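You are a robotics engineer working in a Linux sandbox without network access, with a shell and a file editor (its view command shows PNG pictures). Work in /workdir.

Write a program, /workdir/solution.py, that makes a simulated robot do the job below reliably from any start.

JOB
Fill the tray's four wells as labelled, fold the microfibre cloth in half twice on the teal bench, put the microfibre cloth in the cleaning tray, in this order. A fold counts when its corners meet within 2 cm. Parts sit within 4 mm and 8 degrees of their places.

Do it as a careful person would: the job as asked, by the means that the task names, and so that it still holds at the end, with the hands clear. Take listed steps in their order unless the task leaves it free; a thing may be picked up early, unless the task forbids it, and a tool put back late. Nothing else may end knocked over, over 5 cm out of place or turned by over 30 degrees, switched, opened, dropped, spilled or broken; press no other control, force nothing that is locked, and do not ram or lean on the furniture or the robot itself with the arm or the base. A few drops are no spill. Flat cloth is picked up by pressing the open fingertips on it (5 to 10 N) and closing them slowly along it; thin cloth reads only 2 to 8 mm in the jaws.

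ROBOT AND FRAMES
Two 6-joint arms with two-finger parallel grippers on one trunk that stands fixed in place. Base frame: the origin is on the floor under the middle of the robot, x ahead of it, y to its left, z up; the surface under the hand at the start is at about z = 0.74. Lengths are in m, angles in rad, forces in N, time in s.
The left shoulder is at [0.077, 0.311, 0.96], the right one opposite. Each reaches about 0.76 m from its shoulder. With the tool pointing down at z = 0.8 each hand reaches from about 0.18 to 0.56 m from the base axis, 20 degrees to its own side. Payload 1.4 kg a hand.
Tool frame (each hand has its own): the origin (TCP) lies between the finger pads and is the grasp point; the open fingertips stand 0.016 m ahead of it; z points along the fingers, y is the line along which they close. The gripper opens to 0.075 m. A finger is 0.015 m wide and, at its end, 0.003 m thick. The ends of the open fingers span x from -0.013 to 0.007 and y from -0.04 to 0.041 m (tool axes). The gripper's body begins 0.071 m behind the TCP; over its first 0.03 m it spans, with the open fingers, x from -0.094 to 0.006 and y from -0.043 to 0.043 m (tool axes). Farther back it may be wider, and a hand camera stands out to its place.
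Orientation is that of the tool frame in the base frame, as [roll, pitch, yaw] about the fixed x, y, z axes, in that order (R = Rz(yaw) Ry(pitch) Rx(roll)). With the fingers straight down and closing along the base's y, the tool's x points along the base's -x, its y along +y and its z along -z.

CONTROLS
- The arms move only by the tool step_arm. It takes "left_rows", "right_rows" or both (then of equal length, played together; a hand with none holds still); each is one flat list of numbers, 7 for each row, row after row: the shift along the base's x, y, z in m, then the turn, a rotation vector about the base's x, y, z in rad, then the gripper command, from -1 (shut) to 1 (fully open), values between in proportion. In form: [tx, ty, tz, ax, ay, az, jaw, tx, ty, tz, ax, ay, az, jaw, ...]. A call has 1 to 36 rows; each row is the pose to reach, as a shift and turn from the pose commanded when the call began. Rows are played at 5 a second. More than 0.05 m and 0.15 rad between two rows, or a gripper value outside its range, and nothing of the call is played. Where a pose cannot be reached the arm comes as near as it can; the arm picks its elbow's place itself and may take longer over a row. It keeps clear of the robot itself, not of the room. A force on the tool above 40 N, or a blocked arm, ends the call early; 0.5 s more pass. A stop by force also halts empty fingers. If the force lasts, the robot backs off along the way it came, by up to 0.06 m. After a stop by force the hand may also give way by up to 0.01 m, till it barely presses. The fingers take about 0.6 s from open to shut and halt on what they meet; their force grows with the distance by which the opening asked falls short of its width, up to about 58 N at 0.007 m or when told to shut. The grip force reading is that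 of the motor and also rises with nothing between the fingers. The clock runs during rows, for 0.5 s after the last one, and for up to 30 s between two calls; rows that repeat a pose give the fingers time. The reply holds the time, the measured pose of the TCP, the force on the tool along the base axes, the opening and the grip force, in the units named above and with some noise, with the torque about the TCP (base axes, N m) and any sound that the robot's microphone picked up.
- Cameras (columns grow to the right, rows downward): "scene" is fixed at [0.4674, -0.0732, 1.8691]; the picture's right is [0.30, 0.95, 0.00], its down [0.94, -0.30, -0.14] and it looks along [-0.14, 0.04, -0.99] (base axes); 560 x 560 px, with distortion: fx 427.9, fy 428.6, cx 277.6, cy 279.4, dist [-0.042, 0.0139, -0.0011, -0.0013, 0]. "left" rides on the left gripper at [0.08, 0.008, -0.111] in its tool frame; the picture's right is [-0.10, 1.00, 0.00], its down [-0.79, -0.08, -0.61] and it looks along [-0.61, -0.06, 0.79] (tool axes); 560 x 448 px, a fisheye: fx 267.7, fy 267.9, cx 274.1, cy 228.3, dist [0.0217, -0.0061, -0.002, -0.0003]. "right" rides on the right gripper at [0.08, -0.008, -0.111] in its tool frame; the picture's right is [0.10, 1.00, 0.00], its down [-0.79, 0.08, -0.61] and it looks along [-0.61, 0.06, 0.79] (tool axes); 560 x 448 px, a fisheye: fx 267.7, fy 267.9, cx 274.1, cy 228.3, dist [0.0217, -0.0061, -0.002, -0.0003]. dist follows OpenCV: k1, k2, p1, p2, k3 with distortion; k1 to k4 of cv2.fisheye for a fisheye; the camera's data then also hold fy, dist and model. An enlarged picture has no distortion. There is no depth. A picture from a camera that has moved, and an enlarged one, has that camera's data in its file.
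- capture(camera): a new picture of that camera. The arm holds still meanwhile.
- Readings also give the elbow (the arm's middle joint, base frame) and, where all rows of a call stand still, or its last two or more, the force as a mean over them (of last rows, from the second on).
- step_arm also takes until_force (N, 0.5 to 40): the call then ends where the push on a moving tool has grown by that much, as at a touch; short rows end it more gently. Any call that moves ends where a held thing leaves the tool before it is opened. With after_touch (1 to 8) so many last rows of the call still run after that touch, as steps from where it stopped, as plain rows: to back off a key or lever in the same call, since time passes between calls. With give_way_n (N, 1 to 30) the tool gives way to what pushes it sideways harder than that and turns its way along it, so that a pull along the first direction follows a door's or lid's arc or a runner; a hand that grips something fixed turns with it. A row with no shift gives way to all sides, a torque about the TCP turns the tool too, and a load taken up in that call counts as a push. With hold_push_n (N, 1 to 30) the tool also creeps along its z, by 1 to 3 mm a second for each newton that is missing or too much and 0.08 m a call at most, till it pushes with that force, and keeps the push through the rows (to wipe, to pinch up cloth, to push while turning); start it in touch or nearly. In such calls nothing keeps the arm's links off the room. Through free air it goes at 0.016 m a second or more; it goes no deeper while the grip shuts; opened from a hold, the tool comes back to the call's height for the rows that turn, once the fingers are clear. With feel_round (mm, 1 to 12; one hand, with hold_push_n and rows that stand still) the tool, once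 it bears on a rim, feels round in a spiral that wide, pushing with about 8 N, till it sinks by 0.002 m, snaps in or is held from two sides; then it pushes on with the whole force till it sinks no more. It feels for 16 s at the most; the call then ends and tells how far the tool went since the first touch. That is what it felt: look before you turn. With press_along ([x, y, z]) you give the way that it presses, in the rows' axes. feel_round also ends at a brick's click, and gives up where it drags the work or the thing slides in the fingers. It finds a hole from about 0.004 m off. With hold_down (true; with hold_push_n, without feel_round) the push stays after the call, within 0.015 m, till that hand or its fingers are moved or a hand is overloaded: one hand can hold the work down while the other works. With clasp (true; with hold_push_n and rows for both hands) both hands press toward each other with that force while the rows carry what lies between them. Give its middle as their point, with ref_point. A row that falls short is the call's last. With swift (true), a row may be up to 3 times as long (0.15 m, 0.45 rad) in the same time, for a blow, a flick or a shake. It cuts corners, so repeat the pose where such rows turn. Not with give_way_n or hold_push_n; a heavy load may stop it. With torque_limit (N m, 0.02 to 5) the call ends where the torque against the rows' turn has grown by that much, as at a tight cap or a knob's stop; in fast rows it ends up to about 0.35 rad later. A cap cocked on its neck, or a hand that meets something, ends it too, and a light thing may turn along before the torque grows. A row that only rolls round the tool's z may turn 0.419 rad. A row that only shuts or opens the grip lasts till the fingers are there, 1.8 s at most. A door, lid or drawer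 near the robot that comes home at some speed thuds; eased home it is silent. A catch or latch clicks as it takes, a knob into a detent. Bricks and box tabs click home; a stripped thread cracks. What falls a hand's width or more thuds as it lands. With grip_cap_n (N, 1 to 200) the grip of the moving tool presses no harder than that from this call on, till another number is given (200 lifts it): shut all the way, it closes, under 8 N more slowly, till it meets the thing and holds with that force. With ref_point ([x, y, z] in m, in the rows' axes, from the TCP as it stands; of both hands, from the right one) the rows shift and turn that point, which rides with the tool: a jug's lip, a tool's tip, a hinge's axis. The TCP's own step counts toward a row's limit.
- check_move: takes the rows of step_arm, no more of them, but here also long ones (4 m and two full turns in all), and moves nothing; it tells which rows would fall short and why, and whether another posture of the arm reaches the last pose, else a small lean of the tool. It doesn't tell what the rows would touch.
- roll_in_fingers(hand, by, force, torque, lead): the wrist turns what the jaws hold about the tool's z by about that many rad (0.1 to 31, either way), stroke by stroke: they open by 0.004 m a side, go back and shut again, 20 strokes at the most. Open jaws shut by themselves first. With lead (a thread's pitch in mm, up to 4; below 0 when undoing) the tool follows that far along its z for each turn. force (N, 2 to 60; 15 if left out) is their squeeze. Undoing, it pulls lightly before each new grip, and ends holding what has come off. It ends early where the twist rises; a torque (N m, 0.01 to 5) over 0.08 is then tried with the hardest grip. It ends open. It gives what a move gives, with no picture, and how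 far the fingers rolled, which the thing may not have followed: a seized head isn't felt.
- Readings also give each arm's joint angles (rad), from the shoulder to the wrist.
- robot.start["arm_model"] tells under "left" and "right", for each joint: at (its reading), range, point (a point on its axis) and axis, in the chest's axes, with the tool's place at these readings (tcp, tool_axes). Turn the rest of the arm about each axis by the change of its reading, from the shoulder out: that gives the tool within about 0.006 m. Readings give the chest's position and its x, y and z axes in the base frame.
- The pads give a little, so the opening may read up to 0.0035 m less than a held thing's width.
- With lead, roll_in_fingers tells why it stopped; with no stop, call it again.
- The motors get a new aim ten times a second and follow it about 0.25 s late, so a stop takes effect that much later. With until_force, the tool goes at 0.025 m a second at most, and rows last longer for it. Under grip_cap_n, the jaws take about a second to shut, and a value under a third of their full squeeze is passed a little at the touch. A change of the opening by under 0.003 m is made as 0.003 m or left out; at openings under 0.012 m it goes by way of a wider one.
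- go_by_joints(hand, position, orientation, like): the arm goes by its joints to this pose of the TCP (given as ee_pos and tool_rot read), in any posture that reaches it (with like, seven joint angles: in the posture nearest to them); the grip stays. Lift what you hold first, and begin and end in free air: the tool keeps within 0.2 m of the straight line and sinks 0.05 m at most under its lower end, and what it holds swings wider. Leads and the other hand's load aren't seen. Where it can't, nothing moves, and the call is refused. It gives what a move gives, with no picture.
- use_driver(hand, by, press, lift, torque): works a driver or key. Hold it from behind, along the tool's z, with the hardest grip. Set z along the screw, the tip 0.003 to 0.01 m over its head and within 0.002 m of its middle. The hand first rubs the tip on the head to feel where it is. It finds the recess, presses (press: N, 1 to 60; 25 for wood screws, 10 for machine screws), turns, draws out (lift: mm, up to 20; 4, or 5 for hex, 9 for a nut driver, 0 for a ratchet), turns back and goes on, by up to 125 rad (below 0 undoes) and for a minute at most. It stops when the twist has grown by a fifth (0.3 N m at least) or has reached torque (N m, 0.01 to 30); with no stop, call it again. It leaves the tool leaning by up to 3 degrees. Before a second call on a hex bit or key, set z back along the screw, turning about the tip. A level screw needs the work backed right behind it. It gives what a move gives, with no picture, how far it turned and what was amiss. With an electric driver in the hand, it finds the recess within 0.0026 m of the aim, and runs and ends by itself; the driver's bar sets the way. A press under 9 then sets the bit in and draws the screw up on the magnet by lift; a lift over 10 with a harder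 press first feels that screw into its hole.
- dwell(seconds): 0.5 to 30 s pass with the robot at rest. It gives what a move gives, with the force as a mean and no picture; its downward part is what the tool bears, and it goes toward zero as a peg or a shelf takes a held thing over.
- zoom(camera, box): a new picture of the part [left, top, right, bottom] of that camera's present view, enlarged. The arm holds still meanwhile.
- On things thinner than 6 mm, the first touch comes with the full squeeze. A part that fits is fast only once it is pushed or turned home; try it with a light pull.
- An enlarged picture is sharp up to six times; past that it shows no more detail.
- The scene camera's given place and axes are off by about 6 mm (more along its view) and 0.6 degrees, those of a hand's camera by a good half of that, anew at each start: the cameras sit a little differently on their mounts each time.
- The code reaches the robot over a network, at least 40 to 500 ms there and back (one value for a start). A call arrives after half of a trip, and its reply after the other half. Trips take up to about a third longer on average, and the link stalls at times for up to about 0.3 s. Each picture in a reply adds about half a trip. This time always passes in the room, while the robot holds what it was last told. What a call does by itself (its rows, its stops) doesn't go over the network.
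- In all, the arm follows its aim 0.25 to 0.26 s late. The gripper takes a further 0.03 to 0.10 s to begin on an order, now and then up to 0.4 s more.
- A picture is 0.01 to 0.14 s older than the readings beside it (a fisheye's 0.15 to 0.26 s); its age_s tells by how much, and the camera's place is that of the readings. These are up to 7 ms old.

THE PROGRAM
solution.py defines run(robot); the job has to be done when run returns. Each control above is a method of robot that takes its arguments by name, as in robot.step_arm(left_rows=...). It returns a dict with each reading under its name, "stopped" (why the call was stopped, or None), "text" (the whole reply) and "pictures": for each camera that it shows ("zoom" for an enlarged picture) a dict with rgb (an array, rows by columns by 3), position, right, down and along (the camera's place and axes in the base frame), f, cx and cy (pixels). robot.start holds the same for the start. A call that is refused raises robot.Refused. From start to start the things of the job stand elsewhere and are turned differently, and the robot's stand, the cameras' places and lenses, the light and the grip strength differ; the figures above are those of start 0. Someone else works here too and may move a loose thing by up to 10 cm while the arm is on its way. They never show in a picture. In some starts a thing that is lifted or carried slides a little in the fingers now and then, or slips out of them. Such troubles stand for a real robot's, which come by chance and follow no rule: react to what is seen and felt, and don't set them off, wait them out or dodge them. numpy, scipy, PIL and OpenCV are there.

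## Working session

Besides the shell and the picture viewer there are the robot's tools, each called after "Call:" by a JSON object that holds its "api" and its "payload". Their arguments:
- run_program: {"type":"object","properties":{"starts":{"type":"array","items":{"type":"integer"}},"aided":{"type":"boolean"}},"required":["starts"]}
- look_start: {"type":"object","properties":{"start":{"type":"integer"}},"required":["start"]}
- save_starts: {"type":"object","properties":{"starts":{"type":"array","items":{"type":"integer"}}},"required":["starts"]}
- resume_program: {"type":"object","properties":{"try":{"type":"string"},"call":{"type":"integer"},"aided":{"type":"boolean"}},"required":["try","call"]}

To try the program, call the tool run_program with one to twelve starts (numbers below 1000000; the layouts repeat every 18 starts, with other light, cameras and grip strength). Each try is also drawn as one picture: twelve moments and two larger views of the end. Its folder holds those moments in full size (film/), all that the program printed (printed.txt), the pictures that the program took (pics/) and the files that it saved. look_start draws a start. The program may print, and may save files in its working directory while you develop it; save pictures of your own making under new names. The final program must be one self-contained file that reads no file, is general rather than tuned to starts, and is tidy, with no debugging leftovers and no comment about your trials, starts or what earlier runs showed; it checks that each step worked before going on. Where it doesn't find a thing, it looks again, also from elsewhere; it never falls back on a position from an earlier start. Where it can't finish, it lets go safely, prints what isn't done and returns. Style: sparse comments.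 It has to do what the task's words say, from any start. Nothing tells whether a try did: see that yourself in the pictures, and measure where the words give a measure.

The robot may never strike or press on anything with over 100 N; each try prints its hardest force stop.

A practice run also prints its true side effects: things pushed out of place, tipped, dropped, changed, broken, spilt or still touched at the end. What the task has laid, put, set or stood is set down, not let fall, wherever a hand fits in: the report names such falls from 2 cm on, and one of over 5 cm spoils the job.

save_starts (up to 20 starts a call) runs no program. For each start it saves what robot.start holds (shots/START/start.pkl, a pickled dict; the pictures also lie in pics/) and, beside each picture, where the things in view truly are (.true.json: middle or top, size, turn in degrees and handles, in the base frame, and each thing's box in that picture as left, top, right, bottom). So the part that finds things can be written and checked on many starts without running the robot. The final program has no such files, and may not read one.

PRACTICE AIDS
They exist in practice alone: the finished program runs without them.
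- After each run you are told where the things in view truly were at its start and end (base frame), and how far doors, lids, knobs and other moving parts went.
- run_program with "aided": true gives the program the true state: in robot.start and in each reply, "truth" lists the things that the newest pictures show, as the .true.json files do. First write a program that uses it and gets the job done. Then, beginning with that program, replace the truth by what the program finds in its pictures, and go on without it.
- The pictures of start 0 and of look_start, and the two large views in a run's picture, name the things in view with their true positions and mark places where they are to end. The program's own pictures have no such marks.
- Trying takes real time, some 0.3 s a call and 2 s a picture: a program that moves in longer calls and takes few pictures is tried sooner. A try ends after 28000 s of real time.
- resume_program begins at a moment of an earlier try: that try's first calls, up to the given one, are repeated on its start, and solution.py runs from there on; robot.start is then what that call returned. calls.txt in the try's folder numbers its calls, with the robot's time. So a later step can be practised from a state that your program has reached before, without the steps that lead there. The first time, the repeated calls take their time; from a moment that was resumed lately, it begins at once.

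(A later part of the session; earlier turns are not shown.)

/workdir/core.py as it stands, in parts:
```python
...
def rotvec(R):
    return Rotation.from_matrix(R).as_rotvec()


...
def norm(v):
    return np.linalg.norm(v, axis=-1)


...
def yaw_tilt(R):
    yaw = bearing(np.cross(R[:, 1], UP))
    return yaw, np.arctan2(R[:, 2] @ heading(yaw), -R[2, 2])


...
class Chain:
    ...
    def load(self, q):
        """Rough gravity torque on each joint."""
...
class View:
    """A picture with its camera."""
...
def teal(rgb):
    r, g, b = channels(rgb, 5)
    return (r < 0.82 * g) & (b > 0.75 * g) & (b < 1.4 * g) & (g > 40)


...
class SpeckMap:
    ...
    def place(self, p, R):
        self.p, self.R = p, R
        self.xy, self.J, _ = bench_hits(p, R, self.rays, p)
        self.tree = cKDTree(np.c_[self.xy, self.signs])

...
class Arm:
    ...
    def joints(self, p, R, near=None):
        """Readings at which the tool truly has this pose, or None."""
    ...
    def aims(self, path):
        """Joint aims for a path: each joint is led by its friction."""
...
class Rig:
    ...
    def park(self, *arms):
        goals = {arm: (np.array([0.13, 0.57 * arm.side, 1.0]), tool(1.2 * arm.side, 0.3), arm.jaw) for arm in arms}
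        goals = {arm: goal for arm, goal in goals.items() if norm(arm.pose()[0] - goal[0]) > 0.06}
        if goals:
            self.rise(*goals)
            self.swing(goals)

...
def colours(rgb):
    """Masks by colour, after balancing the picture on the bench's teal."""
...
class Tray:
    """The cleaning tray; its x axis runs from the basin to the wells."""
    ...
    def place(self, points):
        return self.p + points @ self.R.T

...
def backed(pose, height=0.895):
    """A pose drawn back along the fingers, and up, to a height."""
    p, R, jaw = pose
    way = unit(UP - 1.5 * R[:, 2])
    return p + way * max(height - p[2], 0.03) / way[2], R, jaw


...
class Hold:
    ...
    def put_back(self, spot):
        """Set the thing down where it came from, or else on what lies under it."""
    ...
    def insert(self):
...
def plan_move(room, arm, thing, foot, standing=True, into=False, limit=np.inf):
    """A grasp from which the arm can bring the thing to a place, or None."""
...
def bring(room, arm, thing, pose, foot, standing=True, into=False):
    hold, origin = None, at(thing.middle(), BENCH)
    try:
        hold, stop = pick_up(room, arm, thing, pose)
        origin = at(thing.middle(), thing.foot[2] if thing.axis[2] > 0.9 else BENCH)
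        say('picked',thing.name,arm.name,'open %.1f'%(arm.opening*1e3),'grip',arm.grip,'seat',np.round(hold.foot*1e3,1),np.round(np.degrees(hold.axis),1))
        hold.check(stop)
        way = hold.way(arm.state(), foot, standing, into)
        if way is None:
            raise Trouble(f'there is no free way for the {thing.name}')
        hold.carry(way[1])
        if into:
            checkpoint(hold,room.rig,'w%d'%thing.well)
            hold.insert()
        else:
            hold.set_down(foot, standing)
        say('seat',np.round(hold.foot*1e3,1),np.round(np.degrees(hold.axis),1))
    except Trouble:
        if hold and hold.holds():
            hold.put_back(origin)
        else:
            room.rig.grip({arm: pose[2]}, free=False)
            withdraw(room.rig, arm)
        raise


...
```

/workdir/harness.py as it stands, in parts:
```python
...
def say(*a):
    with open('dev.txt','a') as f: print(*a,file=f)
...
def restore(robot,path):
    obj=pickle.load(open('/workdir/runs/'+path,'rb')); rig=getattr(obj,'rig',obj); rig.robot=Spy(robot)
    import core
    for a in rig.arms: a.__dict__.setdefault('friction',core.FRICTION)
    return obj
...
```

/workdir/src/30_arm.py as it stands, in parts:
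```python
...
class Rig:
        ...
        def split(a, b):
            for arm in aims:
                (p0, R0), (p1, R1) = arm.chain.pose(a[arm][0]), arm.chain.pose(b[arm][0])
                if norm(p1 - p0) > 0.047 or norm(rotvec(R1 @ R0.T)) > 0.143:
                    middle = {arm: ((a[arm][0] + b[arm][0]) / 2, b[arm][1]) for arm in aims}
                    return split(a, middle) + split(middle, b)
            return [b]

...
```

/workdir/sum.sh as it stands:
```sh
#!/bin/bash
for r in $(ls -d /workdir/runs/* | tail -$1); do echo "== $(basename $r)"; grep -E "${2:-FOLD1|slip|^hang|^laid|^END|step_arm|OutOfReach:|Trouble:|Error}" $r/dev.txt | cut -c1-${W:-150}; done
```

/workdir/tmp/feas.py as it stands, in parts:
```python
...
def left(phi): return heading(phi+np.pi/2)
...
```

```bash
cd /workdir; W=150 ./sum.sh 2 "." | grep -v "^      \[" | grep -v CHECKPOINT
```

```text
== 137_start219
== swab tube [464 189 779] [0. 0. 1.] true [464 189 779] tilt 0 t 48.3
picked swab tube left open 17.2 grip 16.4 seat [23.4  2.5 49.3] [-27.4  -0.5 -50.3]
seat [29.5  1.7 41.3] [-21.8   0.2 -53. ]
== swab tube [353 -14 779] [0. 0. 1.] true [354 -14 779] tilt 0 t 106.9
picked swab tube right open 17.4 grip 16.3 seat [21.5 -0.7 48.9] [-27.    0.5 -50.5]
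settled [ 4.3 -0.2  6. ] tilt [-11.6  -0. ] q [0.82 0.78]
slipped [ -6.5   0.8 -17. ] tilt [0.9 0.7] [-5.3  0.   0.8]
bottom [ -5.6   1.2 -23.5] tilt [1.2 0.4] [-5.8  0.7  5.9]
stowed True [-1.5 -0.4  2.1] [0.65 0.8 ]
seat [19.9  0.5 51. ] [-26.4  -0.2 -50.9]
== dust brush [583 190 780] [0. 0. 1.] true [583 190 781] tilt 0 t 180.9
picked dust brush left open 24.2 grip 16.1 seat [15.5 -2.3 46.1] [-19.8   0.4 -53.8]
seat [13.1 -1.4 55.3] [-24.8  -0.2 -51.6]
== dust brush [338   8 780] [0. 0. 1.] true [336   7 781] tilt 0 t 232.4
picked dust brush right open 24.2 grip 16.0 seat [19.5 -0.3 42. ] [-27.6   0.3 -50.2]
settled [ 3.4 -0.6  4.5] tilt [-7.7  0.4] q [0.88 0.88]
slipped [ -5.4   0.1 -12.3] tilt [0.6 0.2] [-5.3 -0.3  0.2]
bottom [ -4.5  -1.  -21. ] tilt [ 0.7 -0.2] [-5.5  0.   2. ]
stowed True [-0.2 -0.6  2.5] [0.91 0.93]
seat [18.3 -0.1 40.4] [-28.3   0.2 -49.8]
== air blower [484 303 792] [0. 0. 1.] true [483 302 792] tilt 0 t 302.8
picked air blower left open 37.2 grip 9.4 seat [ 5.9  0.7 43.2] [-11.8  -0.5 -56.1]
seat [ 6.   2.3 52.8] [-16.1  -1.8 -55. ]
== air blower [343  -6 792] [0. 0. 1.] true [343  -6 792] tilt 0 t 352.6
picked air blower right open 37.2 grip 9.3 seat [18.9 -0.9 39.9] [-27.4   0.2 -50.3]
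settled [3.8 1.7 4.8] tilt [-3.9 -1.2] q [0.59 0.9 ]
slipped [-6.5  1.4 -7.5] tilt [1.  0.3] [-6.7 -1.   3.3]
bottom [  9.2   0.1 -20. ] tilt [-1.7  0.4] [6.8 0.6 5.8]
stowed True [ 0.6  1.4 -0.8] [0.38 0.71]
seat [12.1  0.7 49.2] [-20.6  -0.4 -53.5]
== screen cleaner [521 184 794] [0. 0. 1.] true [521 185 794] tilt 0 t 421.0
picked screen cleaner left open 34.3 grip 15.8 seat [ 8.1  1.7 58.5] [-11.3  -0.8 -56.2]
seat [ 6.8  0.6 58.8] [-10.4  -0.5 -56.3]
== screen cleaner [345   0 794] [0. 0. 1.] true [344  -1 794] tilt 0 t 470.1
picked screen cleaner right open 34.3 grip 16.8 seat [24.6 -0.8 53.6] [-27.1   0.3 -50.5]
settled [3.5 0.6 3.8] tilt [-4.1  0.2] q [0.85 0.61]
slipped [  0.1   0.6 -14.4] tilt [-0.2 -0.1] [-5.1  0.2 -0.4]
bottom [ -0.2   0.7 -23.6] tilt [-0.3  0.4] [ 1.1 -0.9  2.5]
stowed True [ 0.2 -0.8 -0.5] [0.92 0.71]
seat [23.5  0.2 55.2] [-26.8  -0.1 -50.6]
final [np.True_, np.True_, False, False]
== 137_start226
== swab tube [247 232 779] [0. 0. 1.] true [248 232 779] tilt 0 t 49.0
picked swab tube right open 17.3 grip 16.5 seat [12.6 -0.3 53. ] [-18.8   0.2 -54.1]
settled [ 3.2 -0.5  2.9] tilt [-9.5  1.1] q [0.89 0.5 ]
slipped [ -2.7  -0.8 -12.3] tilt [ 0.4 -0.2] [-2.8  0.5  0. ]
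bottom [ -2.2   0.1 -23.8] tilt [ 0.3 -0.1] [ 0.5 -1.5  5.4]
stowed True [-2.3  0.4  2.2] [0.66 0.73]
seat [ 0.4  0.3 49.3] [-14.6  -0.2 -55.4]
== dust brush [328 336 780] [0. 0. 1.] true [328 337 781] tilt 0 t 117.1
picked dust brush left open 23.7 grip 16.2 seat [ 5.3 -0.  45.3] [-11.3   0.2 -56.2]
TROUBLE the dust brush does not sit in the fingers
== dust brush [325 336 780] [0. 0. 1.] true [324 337 781] tilt 0 t 168.6
picked dust brush left open 24.0 grip 16.2 seat [ 6.8 -0.5 45.7] [-11.7   0.4 -56.1]
TROUBLE the dust brush does not sit in the fingers
== air blower [206 397 792] [0. 0. 1.] true [205 399 792] tilt 0 t 222.6
picked air blower left open 37.4 grip 10.0 seat [-8.9  0.6 44.6] [  5.6  -0.4 -57. ]
   [123 step_arm t=247.1] ["left hand out of reach, approached as far as the arm can: row 4 (row 4: the arm would meet the robot's body; short by 0.00
TROUBLE the hand was stopped: out of reach
== air blower [203 396 792] [0. 0. 1.] true [203 397 792] tilt 0 t 266.6
picked air blower left open 37.4 grip 10.1 seat [-10.5   1.   44.5] [  6.   -0.4 -57. ]
   [145 step_arm t=289.7] ["left hand out of reach, approached as far as the arm can: row 4 (row 4: the arm would meet the robot's body; short by 0.00
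TROUBLE the hand was stopped: out of reach
== screen cleaner [425 351 794] [0. 0. 1.] true [426 351 794] tilt 0 t 309.0
picked screen cleaner left open 34.6 grip 16.8 seat [ 8.4 -0.6 59.1] [-11.4   0.3 -56.1]
seat [ 9.4 -0.1 63. ] [-10.3   0.2 -56.4]
== screen cleaner [343 -17 794] [0. 0. 1.] true [342 -17 795] tilt 0 t 360.2
picked screen cleaner right open 34.6 grip 16.4 seat [ 8.   1.2 59.7] [-11.2  -0.6 -56.2]
TROUBLE the screen cleaner does not sit in the fingers
== screen cleaner [363   5 794] [0. 0. 1.] true [361   5 795] tilt 0 t 435.5
picked screen cleaner right open 0.0 grip 16.0 seat [11.5  0.2 62.8] [-12.8  -0.4 -55.9]
TROUBLE the screen cleaner is not in the hand
== dust brush [322 338 780] [0. 0. 1.] true [320 339 781] tilt 0 t 492.1
picked dust brush left open 24.0 grip 16.9 seat [ 7.4  0.1 47. ] [-11.7   0.  -56.1]
TROUBLE the dust brush does not sit in the fingers
== dust brush [314 339 780] [0. 0. 1.] true [316 340 781] tilt 0 t 545.6
picked dust brush left open 24.0 grip 16.3 seat [ 6.9  0.7 48. ] [-11.2  -0.5 -56.2]
TROUBLE the dust brush does not sit in the fingers
== air blower [202 396 792] [0. 0. 1.] true [203 397 792] tilt 0 t 604.5
picked air blower left open 37.1 grip 10.1 seat [-8.7 -0.6 47. ] [  6.    0.3 -57. ]
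seat [-14.6  -1.   57.5] [  5.4   0.3 -57. ]
== air blower [423 -12 792] [0. 0. 1.] true [422 -11 793] tilt 0 t 660.3
picked air blower right open 0.0 grip 0.0 seat [20.6  2.1 39.1] [-14.5  -0.3 -55.4]
TROUBLE the air blower is not in the hand
   [322 step_arm t=696.2] ["right hand out of reach, approached as far as the arm can: row 5 (row 5: the arm can't take that pose from this posture; s
== air blower [428  42 762] [-0.79  0.61  0.  ] true [426  44 761] tilt 91 t 706.1
picked air blower left open 42.9 grip 9.0 seat [-32.8   1.2  39.5] [ 39.1  -0.7 -41.8]
seat [-28.8   0.7  35.2] [ 39.1  -0.6 -41.9]
== air blower [ 320 -100  792] [0. 0. 1.] true [ 317 -100  792] tilt 1 t 773.3
picked air blower right open 37.1 grip 10.8 seat [ 7.  -2.2 42.8] [-11.    0.8 -56.2]
settled [4.6 1.  5.3] tilt [-4.3 -0.7] q [0.65 0.91]
slipped [-18.6  -1.1  -5. ] tilt [2.1 0.1] [-4.6  1.3  4.1]
bottom [  0.8   0.5 -10.3] tilt [-1.4 -0.4] [ 0.6 -0.3  9.2]
stowed False [0. 0. 0.] [0.28 0.71]
seat [ 9.4 -1.2 44.7] [-22.1   0.6 -52.9]
== air blower [ 500 -243  766] [ 0.99 -0.13  0.  ] true [ 500 -242  795] tilt 66 t 855.7
TROUBLE no hand can take the air blower
== screen cleaner [168 -34 758] [-0.38  0.92  0.  ] true [160 -34 758] tilt 90 t 879.8
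TROUBLE no hand can take the screen cleaner
== screen cleaner [168 -34 758] [-0.38  0.92  0.  ] true [160 -34 758] tilt 90 t 879.8
TROUBLE no hand can take the screen cleaner
== dust brush [314 338 780] [0. 0. 1.] true [314 339 781] tilt 0 t 879.8
picked dust brush left open 24.0 grip 16.6 seat [ 6.  -0.1 46.4] [-11.4   0.  -56.2]
seat [ 7.5  0.6 45.9] [-11.9  -0.3 -56.1]
== dust brush [403  -4 780] [0. 0. 1.] true [402  -2 781] tilt 0 t 995.5
picked dust brush right open 0.0 grip 0.0 seat [ 5.2 -0.9 46. ] [-11.    0.  -56.2]
TROUBLE the dust brush is not in the hand
== dust brush [376  56 752] [-0.79  0.61  0.  ] true [376  56 754] tilt 88 t 1051.1
picked dust brush left open 23.4 grip 16.7 seat [-37.4  -0.   33.9] [ 47.1   0.3 -32.6]
seat [-32.5  -0.2  30.6] [ 45.7   0.8 -34.6]
== dust brush [387  13 780] [0. 0. 1.] true [384  13 782] tilt 4 t 1116.7
TROUBLE the dust brush is no longer where it was
== screen cleaner [168 -34 758] [-0.38  0.92  0.  ] true [160 -34 758] tilt 90 t 1155.0
TROUBLE no hand can take the screen cleaner
== screen cleaner [168 -34 758] [-0.38  0.92  0.  ] true [160 -34 758] tilt 90 t 1155.0
TROUBLE no hand can take the screen cleaner
Traceback (most recent call last):
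  File "/workdir/exp.py", line 100, in run
    try: f(robot)
         ~^^^^^^^
  File "solution.py", line 6, in run
    fill_wells(room); rig.park(*rig.arms); say('final',[room.in_well(t) for t in room.things]); checkpoint(room,rig,'full')
    ~~~~~~~~~~^^^^^^
  File "/workdir/core.py", line 1545, in fill_wells
    raise Trouble('not in its well: ' + ', '.join(missing))
core.Trouble: not in its well: dust brush, screen cleaner
```

View /workdir/runs/137_start226/film.png

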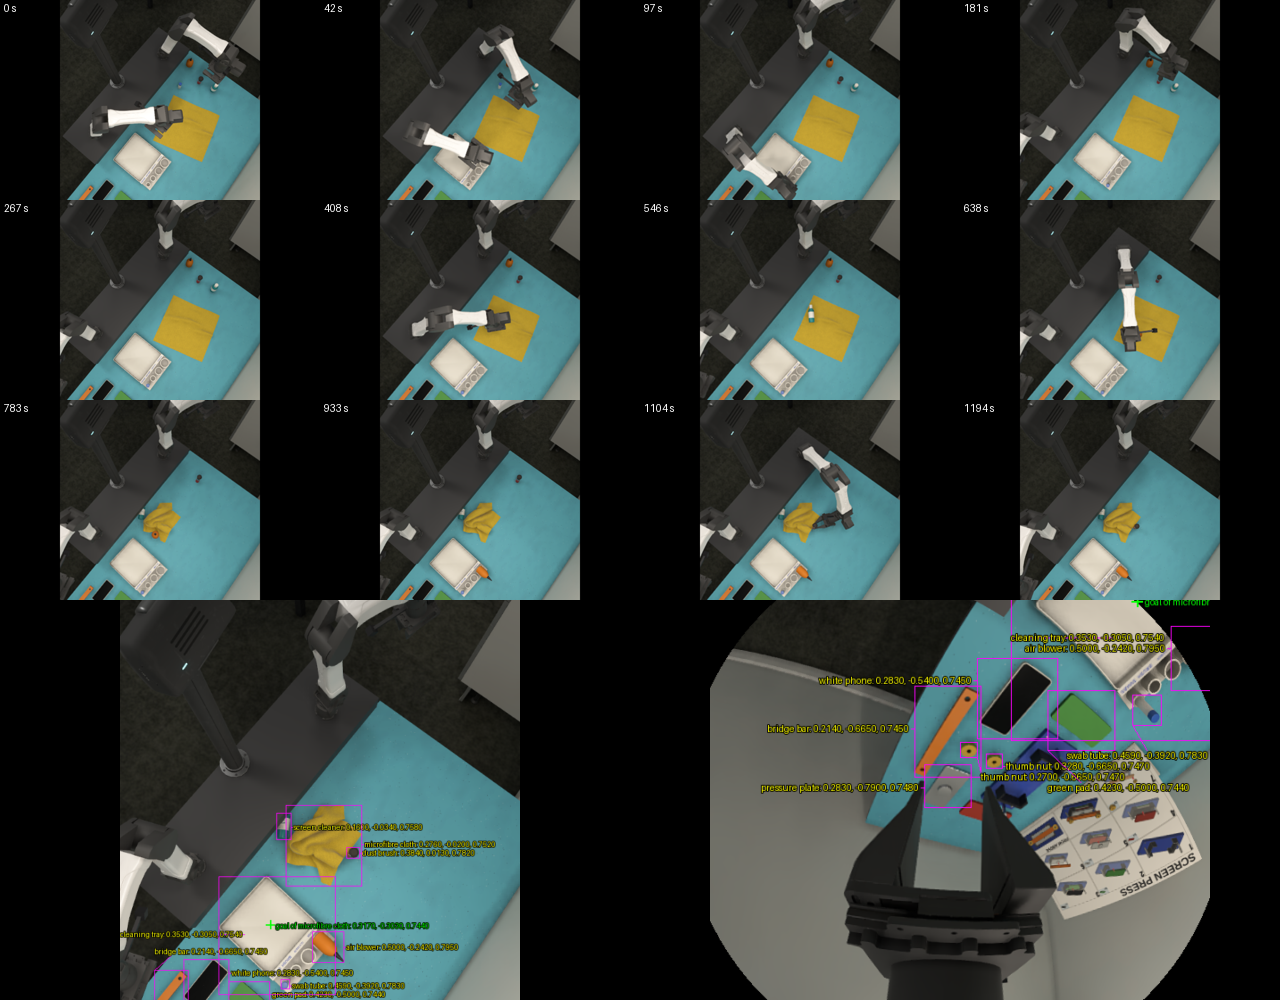

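```bash
cd /workdir; stat -c '%y %n' runs/137_*/cp_s0.pkl runs/137_*/dev.txt; grep -E "CHECKPOINT" runs/137_start226/dev.txt | cut -d' ' -f2,4,6 | tr '\n' ';'; echo; grep -E "CHECKPOINT" runs/137_start219/dev.txt | cut -d' ' -f2,4,6 | tr '\n' ';'; grep "out of reach" runs/137_start226/dev.txt | cut -c1-400; sed -n '180,262p' runs/137_start226/calls.txt | awk '{printf "%s:%s:%s ",$1,$2,substr($4,1,4)}'; ls runs/137_start226/pics | wc -l
```

```text
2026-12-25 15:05:22.492825895 +0000 runs/137_start219/cp_s0.pkl
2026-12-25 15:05:22.120079581 +0000 runs/137_start226/cp_s0.pkl
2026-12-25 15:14:51.337319574 +0000 runs/137_start219/dev.txt
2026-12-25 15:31:24.131577012 +0000 runs/137_start226/dev.txt
s0 37 49.0;w0 49 88.6;s1 66 117.1;s2 89 168.6;s3 113 222.6;s4 136 266.6;s5 157 309.0;s6 186 360.2;w2 195 402.1;s7 219 435.5;s8 237 492.1;s9 262 545.6;s10 287 604.5;s11 309 660.3;s12 327 706.1;s13 357 773.3;w3 368 815.1;s14 398 855.7;s15 410 879.8;s16 421 879.8;s17 432 879.8;s18 459 995.5;s19 483 1051.1;s20 511 1116.7;s21 527 1155.0;s22 537 1155.0;
s0 37 48.3;s1 61 106.9;w0 72 142.0;s2 95 180.9;s3 118 232.4;w1 127 265.1;s4 150 302.8;s5 174 352.6;w3 184 386.1;s6 205 421.0;s7 228 470.1;w2 239 501.6;full 261 533.4;   [123 step_arm t=247.1] ["left hand out of reach, approached as far as the arm can: row 4 (row 4: the arm would meet the robot's body; short by 0.006 m and 0.0 rad)"]
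TROUBLE the hand was stopped: out of reach
   [145 step_arm t=289.7] ["left hand out of reach, approached as far as the arm can: row 4 (row 4: the arm would meet the robot's body; short by 0.005 m and 0.0 rad)"]
TROUBLE the hand was stopped: out of reach
   [322 step_arm t=696.2] ["right hand out of reach, approached as far as the arm can: row 5 (row 5: the arm can't take that pose from this posture; short by 0.004 m and 0.0 rad)"]
180:360.5:zoom 181:363.3:zoom 182:364.5:zoom 183:366.8:zoom 184:369.5:zoom 185:372.3:zoom 186:374.2:zoom 187:385.4:step 188:385.7:capt 189:386.2:zoom 190:388.2:step 191:388.5:zoom 192:391.6:step 193:392.8:step 194:396.2:step 195:402.1:step 196:402.4:capt 197:402.9:zoom 198:408.3:step 199:410.3:step 200:411.6:step 201:412.8:step 202:416.4:step 203:417.8:step 204:419.4:step 205:421.2:step 206:423.3:step 207:424.9:step 208:431.5:step 209:431.8:capt 210:432.3:zoom 211:432.9:zoom 212:435.5:step 213:435.8:zoom 214:438.8:zoom 215:439.7:zoom 216:442.0:zoom 217:444.7:zoom 218:447.2:zoom 219:448.9:zoom 220:460.3:step 221:460.6:capt 222:461.1:zoom 223:464.2:step 224:464.5:zoom 225:467.3:step 226:468.5:step 227:469.7:step 228:470.9:step 229:476.0:step 230:478.0:step 231:480.4:step 232:482.0:step 233:488.6:step 234:489.0:capt 235:489.4:zoom 236:492.1:step 237:492.4:zoom 238:496.9:zoom 239:503.0:step 240:503.4:capt 241:503.9:zoom 242:506.1:step 243:506.4:zoom 244:509.1:step 245:510.3:step 246:511.5:step 247:514.9:step 248:520.9:step 249:521.2:zoom 250:527.7:step 251:529.1:step 252:530.3:step 253:532.5:step 254:533.9:step 255:534.9:step 256:536.7:step 257:539.6:step 258:541.2:step 259:545.6:step 260:545.9:capt 261:546.4:zoom 262:547.1:zoom 498
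```

```bash
cd /workdir; ls runs/137_start226/pics | sed -n '1,12p' | tr '\n' ' '; cat runs/137_start226/pics/$(ls runs/137_start226/pics | grep zoom.json | sed -n 30p); echo; cat > pic.py <<'E'
import sys,glob,json,cv2,numpy as np,os
def index(run):
    calls=[l.split() for l in open(f'/workdir/runs/{run}/calls.txt')]
    calls=[int(c[0]) for c in calls if len(c)>3 and c[3] in ('zoom','capture')]
    fs=sorted(glob.glob(f'/workdir/runs/{run}/pics/*.png'),key=lambda f:int(os.path.basename(f).split('_')[0]))
    return calls,fs
if __name__=='__main__':
    calls,fs=index(sys.argv[1]); print(len(calls),len(fs)); print([os.path.basename(f)[:-4] for f in fs[:40]]); print(calls[:40])
E
python pic.py 137_start226
```

```text
000_left.json 000_left.png 000_right.json 000_right.png 000_scene.json 000_scene.png 003_scene.json 003_scene.png 004_zoom.json 004_zoom.png 005_zoom.json 005_zoom.png {"position": [0.2125, 0.3316, 0.9342], "right": [-0.0618, 0.9979, -0.0185], "down": [0.6192, 0.0529, 0.7835], "along": [0.7828, 0.0369, -0.6211], "f": 1034.4, "cx": 293.4, "cy": 532.8, "age_s": 0.189}
246 249
['000_scene', '000_left', '000_right', '003_scene', '004_zoom', '005_zoom', '006_zoom', '007_zoom', '008_zoom', '009_zoom', '010_zoom', '015_left', '016_zoom', '017_right', '019_zoom', '021_left', '022_zoom', '023_right', '025_zoom', '027_left', '028_zoom', '029_right', '031_zoom', '034_left', '035_right', '037_left', '038_right', '043_scene', '044_zoom', '045_zoom', '048_right', '049_zoom', '051_zoom', '062_right', '064_zoom', '067_zoom', '079_zoom', '083_zoom', '084_zoom', '087_left']
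[2, 3, 4, 5, 6, 7, 8, 9, 13, 14, 15, 16, 18, 19, 20, 21, 23, 24, 25, 26, 28, 29, 31, 32, 35, 36, 37, 39, 40, 42, 50, 51, 54, 63, 66, 67, 69, 70, 72, 77]
```

```bash
cd /workdir; cat >> pic.py <<'E'
def pic(run,call):
    calls,fs=index(run); f=fs[3+calls.index(call)]; d=json.load(open(f[:-3]+'json')); d['rgb']=cv2.imread(f)[...,::-1].copy(); return d
def sheet(ims,cols=4,w=330,out='/workdir/tmp/m.png'):
    ims=[cv2.resize(i,(w,w)) for i in ims]; ims+=[ims[0]*0]*(-len(ims)%cols)
    cv2.imwrite(out,np.vstack([np.hstack(ims[i:i+cols]) for i in range(0,len(ims),cols)])[...,::-1])
E
python - <<'E'
import sys; sys.path.insert(0,'/workdir')
from pic import *
r='137_start226'; calls,fs=index(r); print([c for c in calls if 66<c<90 or 355<c<400 or 305<c<330])
sheet([pic(r,c)['rgb'] for c in (77,197,222,224)]+[pic(r,[c for c in calls if c>k][j])['rgb'] for k,j in ((309,2),(309,3),(368,1),(368,2))])
E
```

```text
[67, 69, 70, 72, 77, 87, 88, 89, 309, 311, 312, 314, 324, 325, 327, 328, 356, 357, 359, 360, 362, 369, 370, 375, 388, 391, 392, 393, 394, 395, 396, 397, 398, 399]
```

View /workdir/tmp/m.png

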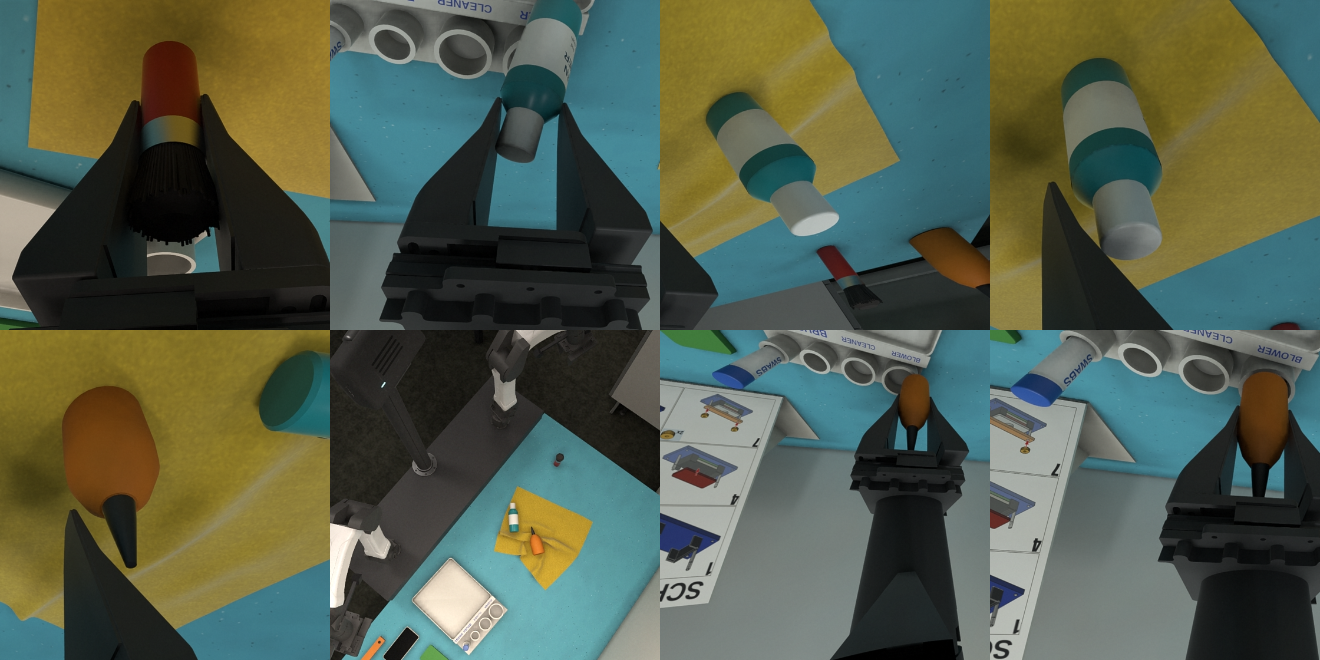

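```bash
cd /workdir; python - <<'E'
import sys; sys.path.insert(0,'/workdir')
from pic import *
from core import *
import pickle
np.set_printoptions(precision=3,suppress=True,linewidth=200)
r='137_start226'
for c in (221,311,357):
    d=pic(r,c); print(c,d['position'],d['right'],d['along'])
for k in ('s5','s6','w2','s7','s8','s11','s12','s13'):
    o=pickle.load(open(f'runs/{r}/cp_{k}.pkl','rb')); a=o.rig.right
    print(k,'aim-q',np.round((a.aim-a.q)*1e3),'droop',np.round(a.droop*1e3),'err',np.round(a.errors[:6]*1e3),'n',len(a.fixes),'| L droop',np.round(o.rig.left.droop*1e3))
room=pickle.load(open(f'runs/{r}/cp_s7.pkl','rb')); th=room.things[3]; print(th.foot,room.tray.p)
pose=plan_move(room,room.rig.right,th,room.tray.place(Tray.WELLS[2]),into=True,limit=1.6); print(pose,yaw_tilt(pose[1]),backed(pose)[0], room.rig.right.joints(*pose[:2]))
E
```

```text
221 [0.3904, -0.1475, 0.915] [-0.7876, 0.6157, 0.0251] [0.4635, 0.6187, -0.6343]
311 [0.4435, -0.1476, 0.8978] [-0.729, 0.681, -0.0685] [0.565, 0.5423, -0.6219]
357 [0.4066, -0.1848, 2.1276] [0.7815, 0.6239, 0.0] [-0.1506, 0.1887, -0.9704]
s5 aim-q [ -3.  -4.  -1.   5. -10.  -6.] droop [ 0.  0. -4. -2.  0.  1.] err [  1. -13.   8.  29.  -0.  25.] n 7 | L droop [ -5. -10.   0.  -4.  -4. -11.]
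s6 aim-q [ -3.  -3.  -1.   4. -10.  -6.] droop [ 0.  0. -4. -2.  0.  1.] err [  1. -13.   8.  29.  -0.  25.] n 7 | L droop [ -2.   1.   1.   1.  -4. -13.]
w2 aim-q [-13.  34. -19. -39.   5. -13.] droop [ -4.   6.  -1. -18.  -2.  -1.] err [  3. -14.  11.  27.   0.  26.] n 8 | L droop [ -2.   1.   1.   1.  -4. -13.]
s7 aim-q [-279.  519. -119.  -17.  -74. -318.] droop [-294.  411.  -27.  -23. -113. -293.] err [  3. -14.  12.  27.  -0.  26.] n 9 | L droop [ -2.   1.   1.   1.  -4. -13.]
s8 aim-q [-268.  543. -138.   -8.  -67. -309.] droop [-286.  437.  -42.  -24. -110. -288.] err [  3. -17.  15.  25.   1.  27.] n 10 | L droop [ -2.   1.   1.   1.  -4. -13.]
s11 aim-q [-217.  527. -230.   54.    9. -235.] droop [-247.  489. -176.   18.  -37. -266.] err [  3. -17.  15.  25.   1.  27.] n 10 | L droop [ -8. -12.   4.  -9. -27. -19.]
s12 aim-q [-175.  339.  -81.    7.  -88. -179.] droop [-166.  277.  -17.   -2. -107. -156.] err [  4. -17.  15.  24.   1.  27.] n 11 | L droop [ -8. -12.   4.  -9. -27. -19.]
s13 aim-q [-164.  333.  -73.   13.  -78. -174.] droop [-166.  277.  -17.   -2. -107. -156.] err [  4. -17.  15.  24.   1.  27.] n 11 | L droop [  0. -28.  20. -19.  34. -18.]
[0.363 0.005 0.74 ] [ 0.354 -0.306  0.74 ]
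(array([0.36 , 0.003, 0.801]), array([[-0.691, -0.71 ,  0.14 ],
       [-0.695,  0.705,  0.141],
       [-0.199,  0.   , -0.98 ]]), 0.051000000000000004) (np.float64(0.7889779840353824), np.float64(0.19999999999999996)) [ 0.352 -0.005  0.895] [ 0.806  0.714  1.563  0.628  1.575 -0.006]
```

```bash
cd /workdir; python - <<'E'
import sys; sys.path.insert(0,'/workdir')
from core import *
import pickle
np.set_printoptions(precision=3,suppress=True,linewidth=200)
r='137_start226'
for k in ('s6','w2','s7','s8','s11','s12','s13','w3','s14','s18','s19'):
    o=pickle.load(open(f'runs/{r}/cp_{k}.pkl','rb')); a=o.rig.right
    p,R=a.chain.pose(a.aim); p2,R2=a.chain.pose(a.q); print(k,p2,'off',p-p2,rotvec(R@R2.T),a.q)
E
grep -n -A3 -B3 "cleaner does not sit" runs/137_start226/dev.txt | cut -c1-200; ls runs/137_start226; grep -n "2[01][0-9] " runs/137_start226/calls.txt | head -3
```

```text
s6 [ 0.12  -0.571  1.004] off [0.    0.001 0.001] [ 0.001 -0.007  0.006] [-1.358 -0.114  1.834  1.094  1.511 -0.178]
w2 [ 0.447 -0.248  0.854] off [ 0.013 -0.005 -0.008] [-0.005 -0.024 -0.001] [0.125 0.528 1.648 0.775 1.572 0.089]
s7 [ 0.116 -0.519  0.997] off [-0.067 -0.044 -0.088] [ 0.322 -0.002  0.046] [-1.399 -0.366  2.062  1.062  1.426 -0.137]
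s8 [ 0.116 -0.52   0.992] off [-0.066 -0.045 -0.09 ] [ 0.333 -0.003  0.047] [-1.409 -0.354  2.073  1.048  1.41  -0.151]
s11 [ 0.112 -0.555  0.973] off [-0.07  -0.047 -0.085] [0.314 0.048 0.016] [-1.421 -0.149  1.984  1.021  1.426 -0.244]
s12 [ 0.121 -0.545  0.99 ] off [-0.036 -0.028 -0.062] [ 0.245 -0.023  0.017] [-1.36  -0.206  1.964  1.063  1.483 -0.146]
s13 [ 0.12  -0.549  0.991] off [-0.035 -0.024 -0.063] [ 0.252 -0.014  0.021] [-1.37  -0.2    1.956  1.056  1.473 -0.15 ]
w3 [ 0.466 -0.218  0.813] off [-0.036 -0.021 -0.067] [0.075 0.278 0.   ] [0.191 0.648 1.632 0.639 1.563 0.044]
s14 [ 0.15  -0.538  1.037] off [-0.04  -0.012 -0.064] [ 0.279 -0.006  0.028] [-1.251 -0.246  1.823  1.162  1.494 -0.04 ]
s18 [ 0.117 -0.559  1.012] off [-0.036 -0.023 -0.064] [ 0.259 -0.005  0.016] [-1.377 -0.183  1.865  1.105  1.486 -0.185]
s19 [ 0.126 -0.555  1.009] off [-0.036 -0.022 -0.07 ] [ 0.278 -0.015  0.023] [-1.352 -0.198  1.891  1.084  1.482 -0.136]
35-CHECKPOINT s6 call 186 t 360.2
36-picked screen cleaner right open 34.6 grip 16.4 seat [ 8.   1.2 59.7] [-11.2  -0.6 -56.2]
37-CHECKPOINT w2 call 195 t 402.1
38:TROUBLE the screen cleaner does not sit in the fingers
39-== screen cleaner [363   5 794] [0. 0. 1.] true [361   5 795] tilt 0 t 435.5
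40-CHECKPOINT s7 call 219 t 435.5
41-picked screen cleaner right open 0.0 grip 16.0 seat [11.5  0.2 62.8] [-12.8  -0.4 -55.9]
calls.txt
cp_s0.pkl
cp_s1.pkl
cp_s10.pkl
cp_s11.pkl
cp_s12.pkl
cp_s13.pkl
cp_s14.pkl
cp_s15.pkl
cp_s16.pkl
cp_s17.pkl
cp_s18.pkl
cp_s19.pkl
cp_s2.pkl
cp_s20.pkl
cp_s21.pkl
cp_s22.pkl
cp_s3.pkl
cp_s4.pkl
cp_s5.pkl
cp_s6.pkl
cp_s7.pkl
cp_s8.pkl
cp_s9.pkl
cp_w0.pkl
cp_w2.pkl
cp_w3.pkl
dev.txt
film
film.png
in0.png
in3.png
pics
printed.txt
solution.py
200:200 411.6 s step_arm
201:201 412.8 s step_arm
202:202 416.4 s step_arm
```

```bash
cd /workdir; cat > solution.py <<'E'
import sys; sys.path.insert(0,'/workdir')
from exp import *
@guarded
def run(robot):
    h=restore(robot,'137_start226/cp_w2.pkl'); room=h.room; rig=room.rig; old=rig.send
    def send(aims,*a,**k):
        r=old(aims,*a,**k); arm=rig.right; p,R=arm.chain.pose(arm.aim); p2,R2=arm.chain.pose(arm.q)
        say(rig.robot.n,r,len(aims[arm]),p2,'off',np.round((p-p2)*1e3),np.round(rotvec(R@R2.T),2),arm.q,'open %.1f'%(arm.opening*1e3)); 
        if norm(p-p2)>0.03: say(rig.robot.last['text'])
        return r
    rig.send=send
    try: h.insert()
    except Trouble as e: say(e); h.put_back(np.array([0.343,-0.017,0.741]))
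    rig.park(*rig.arms)
E
cat > t6.py <<'E'
import sys; sys.path.insert(0,'/workdir')
from pic import *
from core import *
import pickle
np.set_printoptions(precision=2,suppress=True,linewidth=200)
r='137_start226'; v=View(pic(r,77)); m=colours(v.rgb)
print(teal(v.rgb).mean(),{k:round(x.mean(),3) for k,x in m.items()},v.rgb[130,290],v.rgb[330,290],v.rgb[330,150],v.rgb[100,100])
o=v.rgb.copy()//2
for k,c in (('red',(255,0,0)),('black',(0,0,255)),('orange',(255,160,0)),('white',(255,255,255))): o[m[k]]=c
sheet([v.rgb,o],2)
E
python t6.py
```

```text
0.09530293367346938 {'orange': np.float64(0.036), 'red': np.float64(0.005), 'blue': np.float64(0.0), 'white': np.float64(0.063), 'black': np.float64(0.436), 'green': np.float64(0.004)} [75 21  6] [10  9  8] [22 24 21] [139 112  37]
```

View /workdir/tmp/m.png

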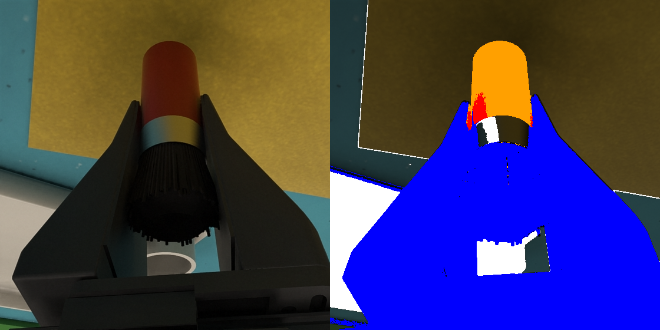

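Call:
{"api": "resume_program", "payload": {"try": "137_start226", "call": 195, "aided": true}}

```text
start 226: the program ran to its end; ended at 431 s after 13 calls; force stops 0; side effects: none; picture: runs/138_start226/film.png
truly, at the start (base frame, m): air blower middle [0.205, 0.399, 0.792], turned -126.0 degrees; screen cleaner middle [0.426, 0.351, 0.794], turned -79.0 degrees; dust brush middle [0.328, 0.337, 0.781], turned 8.0 degrees; swab tube middle [0.248, 0.232, 0.779], turned -112.0 degrees; microfibre cloth middle [0.441, 0.057, 0.742], its own corners [[0.249, 0.17, 0.741], [0.324, -0.133, 0.741], [0.633, -0.053, 0.741], [0.557, 0.242, 0.741]], 99% lying open; teal bench top [0.498, -0.275, 0.74], turned -90.0 degrees; tray top [0.313, -0.265, 0.744], turned -90.0 degrees; cleaning tray middle [0.35, -0.265, 0.754], turned -90.0 degrees
truly, at the end (base frame, m): air blower middle [0.203, 0.397, 0.792], turned -127.0 degrees; screen cleaner middle [0.292, -0.062, 0.758], turned 116.0 degrees; dust brush middle [0.32, 0.339, 0.781], turned 9.0 degrees; swab tube middle [0.459, -0.392, 0.783], turned 170.0 degrees; microfibre cloth middle [0.401, 0.027, 0.741], its own corners [[0.214, 0.145, 0.741], [0.281, -0.164, 0.741], [0.589, -0.085, 0.741], [0.523, 0.209, 0.741]], 99% lying open; teal bench top [0.498, -0.275, 0.74], turned -90.0 degrees; tray top [0.317, -0.303, 0.744], turned -94.0 degrees; bridge bar middle [0.214, -0.665, 0.745], turned -90.0 degrees; white phone middle [0.283, -0.54, 0.745], turned -90.0 degrees; thumb nut middle [0.27, -0.665, 0.747], turned 0.0 degrees; thumb nut middle [0.328, -0.665, 0.747], turned 0.0 degrees; pressure plate middle [0.283, -0.79, 0.748], turned -90.0 degrees; green pad middle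 [0.423, -0.5, 0.744], turned 0.0 degrees; cleaning tray middle [0.353, -0.305, 0.754], turned -94.0 degrees
```

```bash
cd /workdir; cut -c1-420 runs/138*/dev.txt | head -50
```

```text
the screen cleaner does not sit in the fingers
3 None 17 [ 0.3519 -0.007   0.8355] off [-13.  -8. -28.] [-0.05  0.05  0.02] [ 0.8058  0.5561  1.6889  0.6114  1.61   -0.0287] open 33.3
t: 408.1
left_ee_pos: [0.126, 0.5842, 1.0065]
left_tool_rot: [-3.108, 0.368, -1.918]
left_ft_force: [0.6, 1.5, 0.8]
left_wrist_torque: [-0.04, 0.04, 0.06]
left_opening: 0.0429
left_grasp_force: 0.1
left_joint angles: [-1.372, -0.089, 0.0, 1.806, 1.065, 1.484, -0.138]
left_elbow: [0.0589, 0.2971, 1.2231]
right_ee_pos: [0.3519, -0.007, 0.8355]
right_tool_rot: [-3.094, 0.284, -2.306]
right_ft_force: [1.8, -1.0, 8.0]
right_wrist_torque: [-0.09, 0.05, -0.01]
right_opening: 0.0333
right_grasp_force: 16.0
right_joint angles: [0.806, 0.555, 0.0, 1.689, 0.611, 1.609, -0.03]
right_elbow: [0.17, -0.1851, 1.1841]
right joints allow a turn about the tool's z of: [2.094, -2.094]
chest position: [-0.0002, 0.0001, 0.9601]
chest axes: [[1.0, 0.0, 0.0001], [0.0, 1.0, 0.0], [-0.0001, 0.0, 1.0]]
4 None 6 [0.3674 0.0122 0.8314] off [-41. -25. -49.] [-0.1   0.17  0.  ] [ 0.8078  0.5737  1.6937  0.4933  1.6038 -0.024 ] open 33.6
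t: 410.1
left_ee_pos: [0.126, 0.5841, 1.0065]
left_tool_rot: [-3.108, 0.368, -1.918]
left_ft_force: [0.0, 1.1, 0.7]
left_wrist_torque: [-0.02, 0.06, 0.04]
left_opening: 0.0429
left_grasp_force: 0.1
left_joint angles: [-1.372, -0.089, 0.0, 1.806, 1.063, 1.484, -0.138]
left_elbow: [0.0589, 0.2971, 1.2231]
right_ee_pos: [0.3674, 0.0122, 0.8314]
right_tool_rot: [-3.099, 0.38, -2.308]
right_ft_force: [2.8, 0.7, 13.6]
right_wrist_torque: [-0.23, 0.22, 0.05]
right_opening: 0.0336
right_grasp_force: 18.4
right_joint angles: [0.808, 0.574, 0.0, 1.693, 0.494, 1.604, -0.024]
right_elbow: [0.1729, -0.182, 1.1819]
right joints allow a turn about the tool's z of: [2.094, -2.094]
chest position: [-0.0002, 0.0001, 0.9601]
chest axes: [[1.0, 0.0, 0.0001], [0.0, 1.0, 0.0], [-0.0001, 0.0, 1.0]]
5 None 2 [ 0.3089 -0.0346  0.7775] off [-13.  -4. -10.] [-0.02  0.06 -0.01] [ 0.8109  0.6744  1.7539  0.6414  1.5545 -0.0106] open 31.4
6 None 2 [ 0.3284 -0.0188  0.7883] off [ 5.  5. 13.] [ 0.02 -0.04 -0.01] [ 0.8102  0.6427  1.7513  0.5665  1.5729 -0.0083] open 31.4
7 None 7 [ 0.3158 -0.0309  0.7845] off [ 3.  3. 11.] [ 0.01 -0.04  0.02] [ 0.8164  0.6012  1.8422  0.5231  1.5818 -0.0091] open 31.4
8 None 3 [ 0.3111 -0.035   0.7808] off [-4. -3. -3.] [-0.01  0.01 -0.  ] [ 0.8154  0.6042  1.8554  0.5249  1.5758 -0.01  ] open 31.4
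9 None 1 [ 0.3109 -0.035   0.7807] off [-4. -3. -3.] [-0.01  0.01 -0.  ] [ 0.8158  0.604   1.8563  0.5242  1.5759 -0.0096] open 31.4
10 None 5 [ 0.3109 -0.0353  0.7806] off [-4. -3. -3.] [-0.01  0.01 -0.  ] [ 0.8152  0.6036  1.8575  0.5234  1.5761 -0.0083] open 43.2
11 None 10 [ 0.2988 -0.0501  0.8842] off [ 2.  6. 17.] [ 0.03 -0.03 -0.  ] [ 0.8119  0.3955  1.7208  0.9122  1.5759 -0.0136] open 43.2
```

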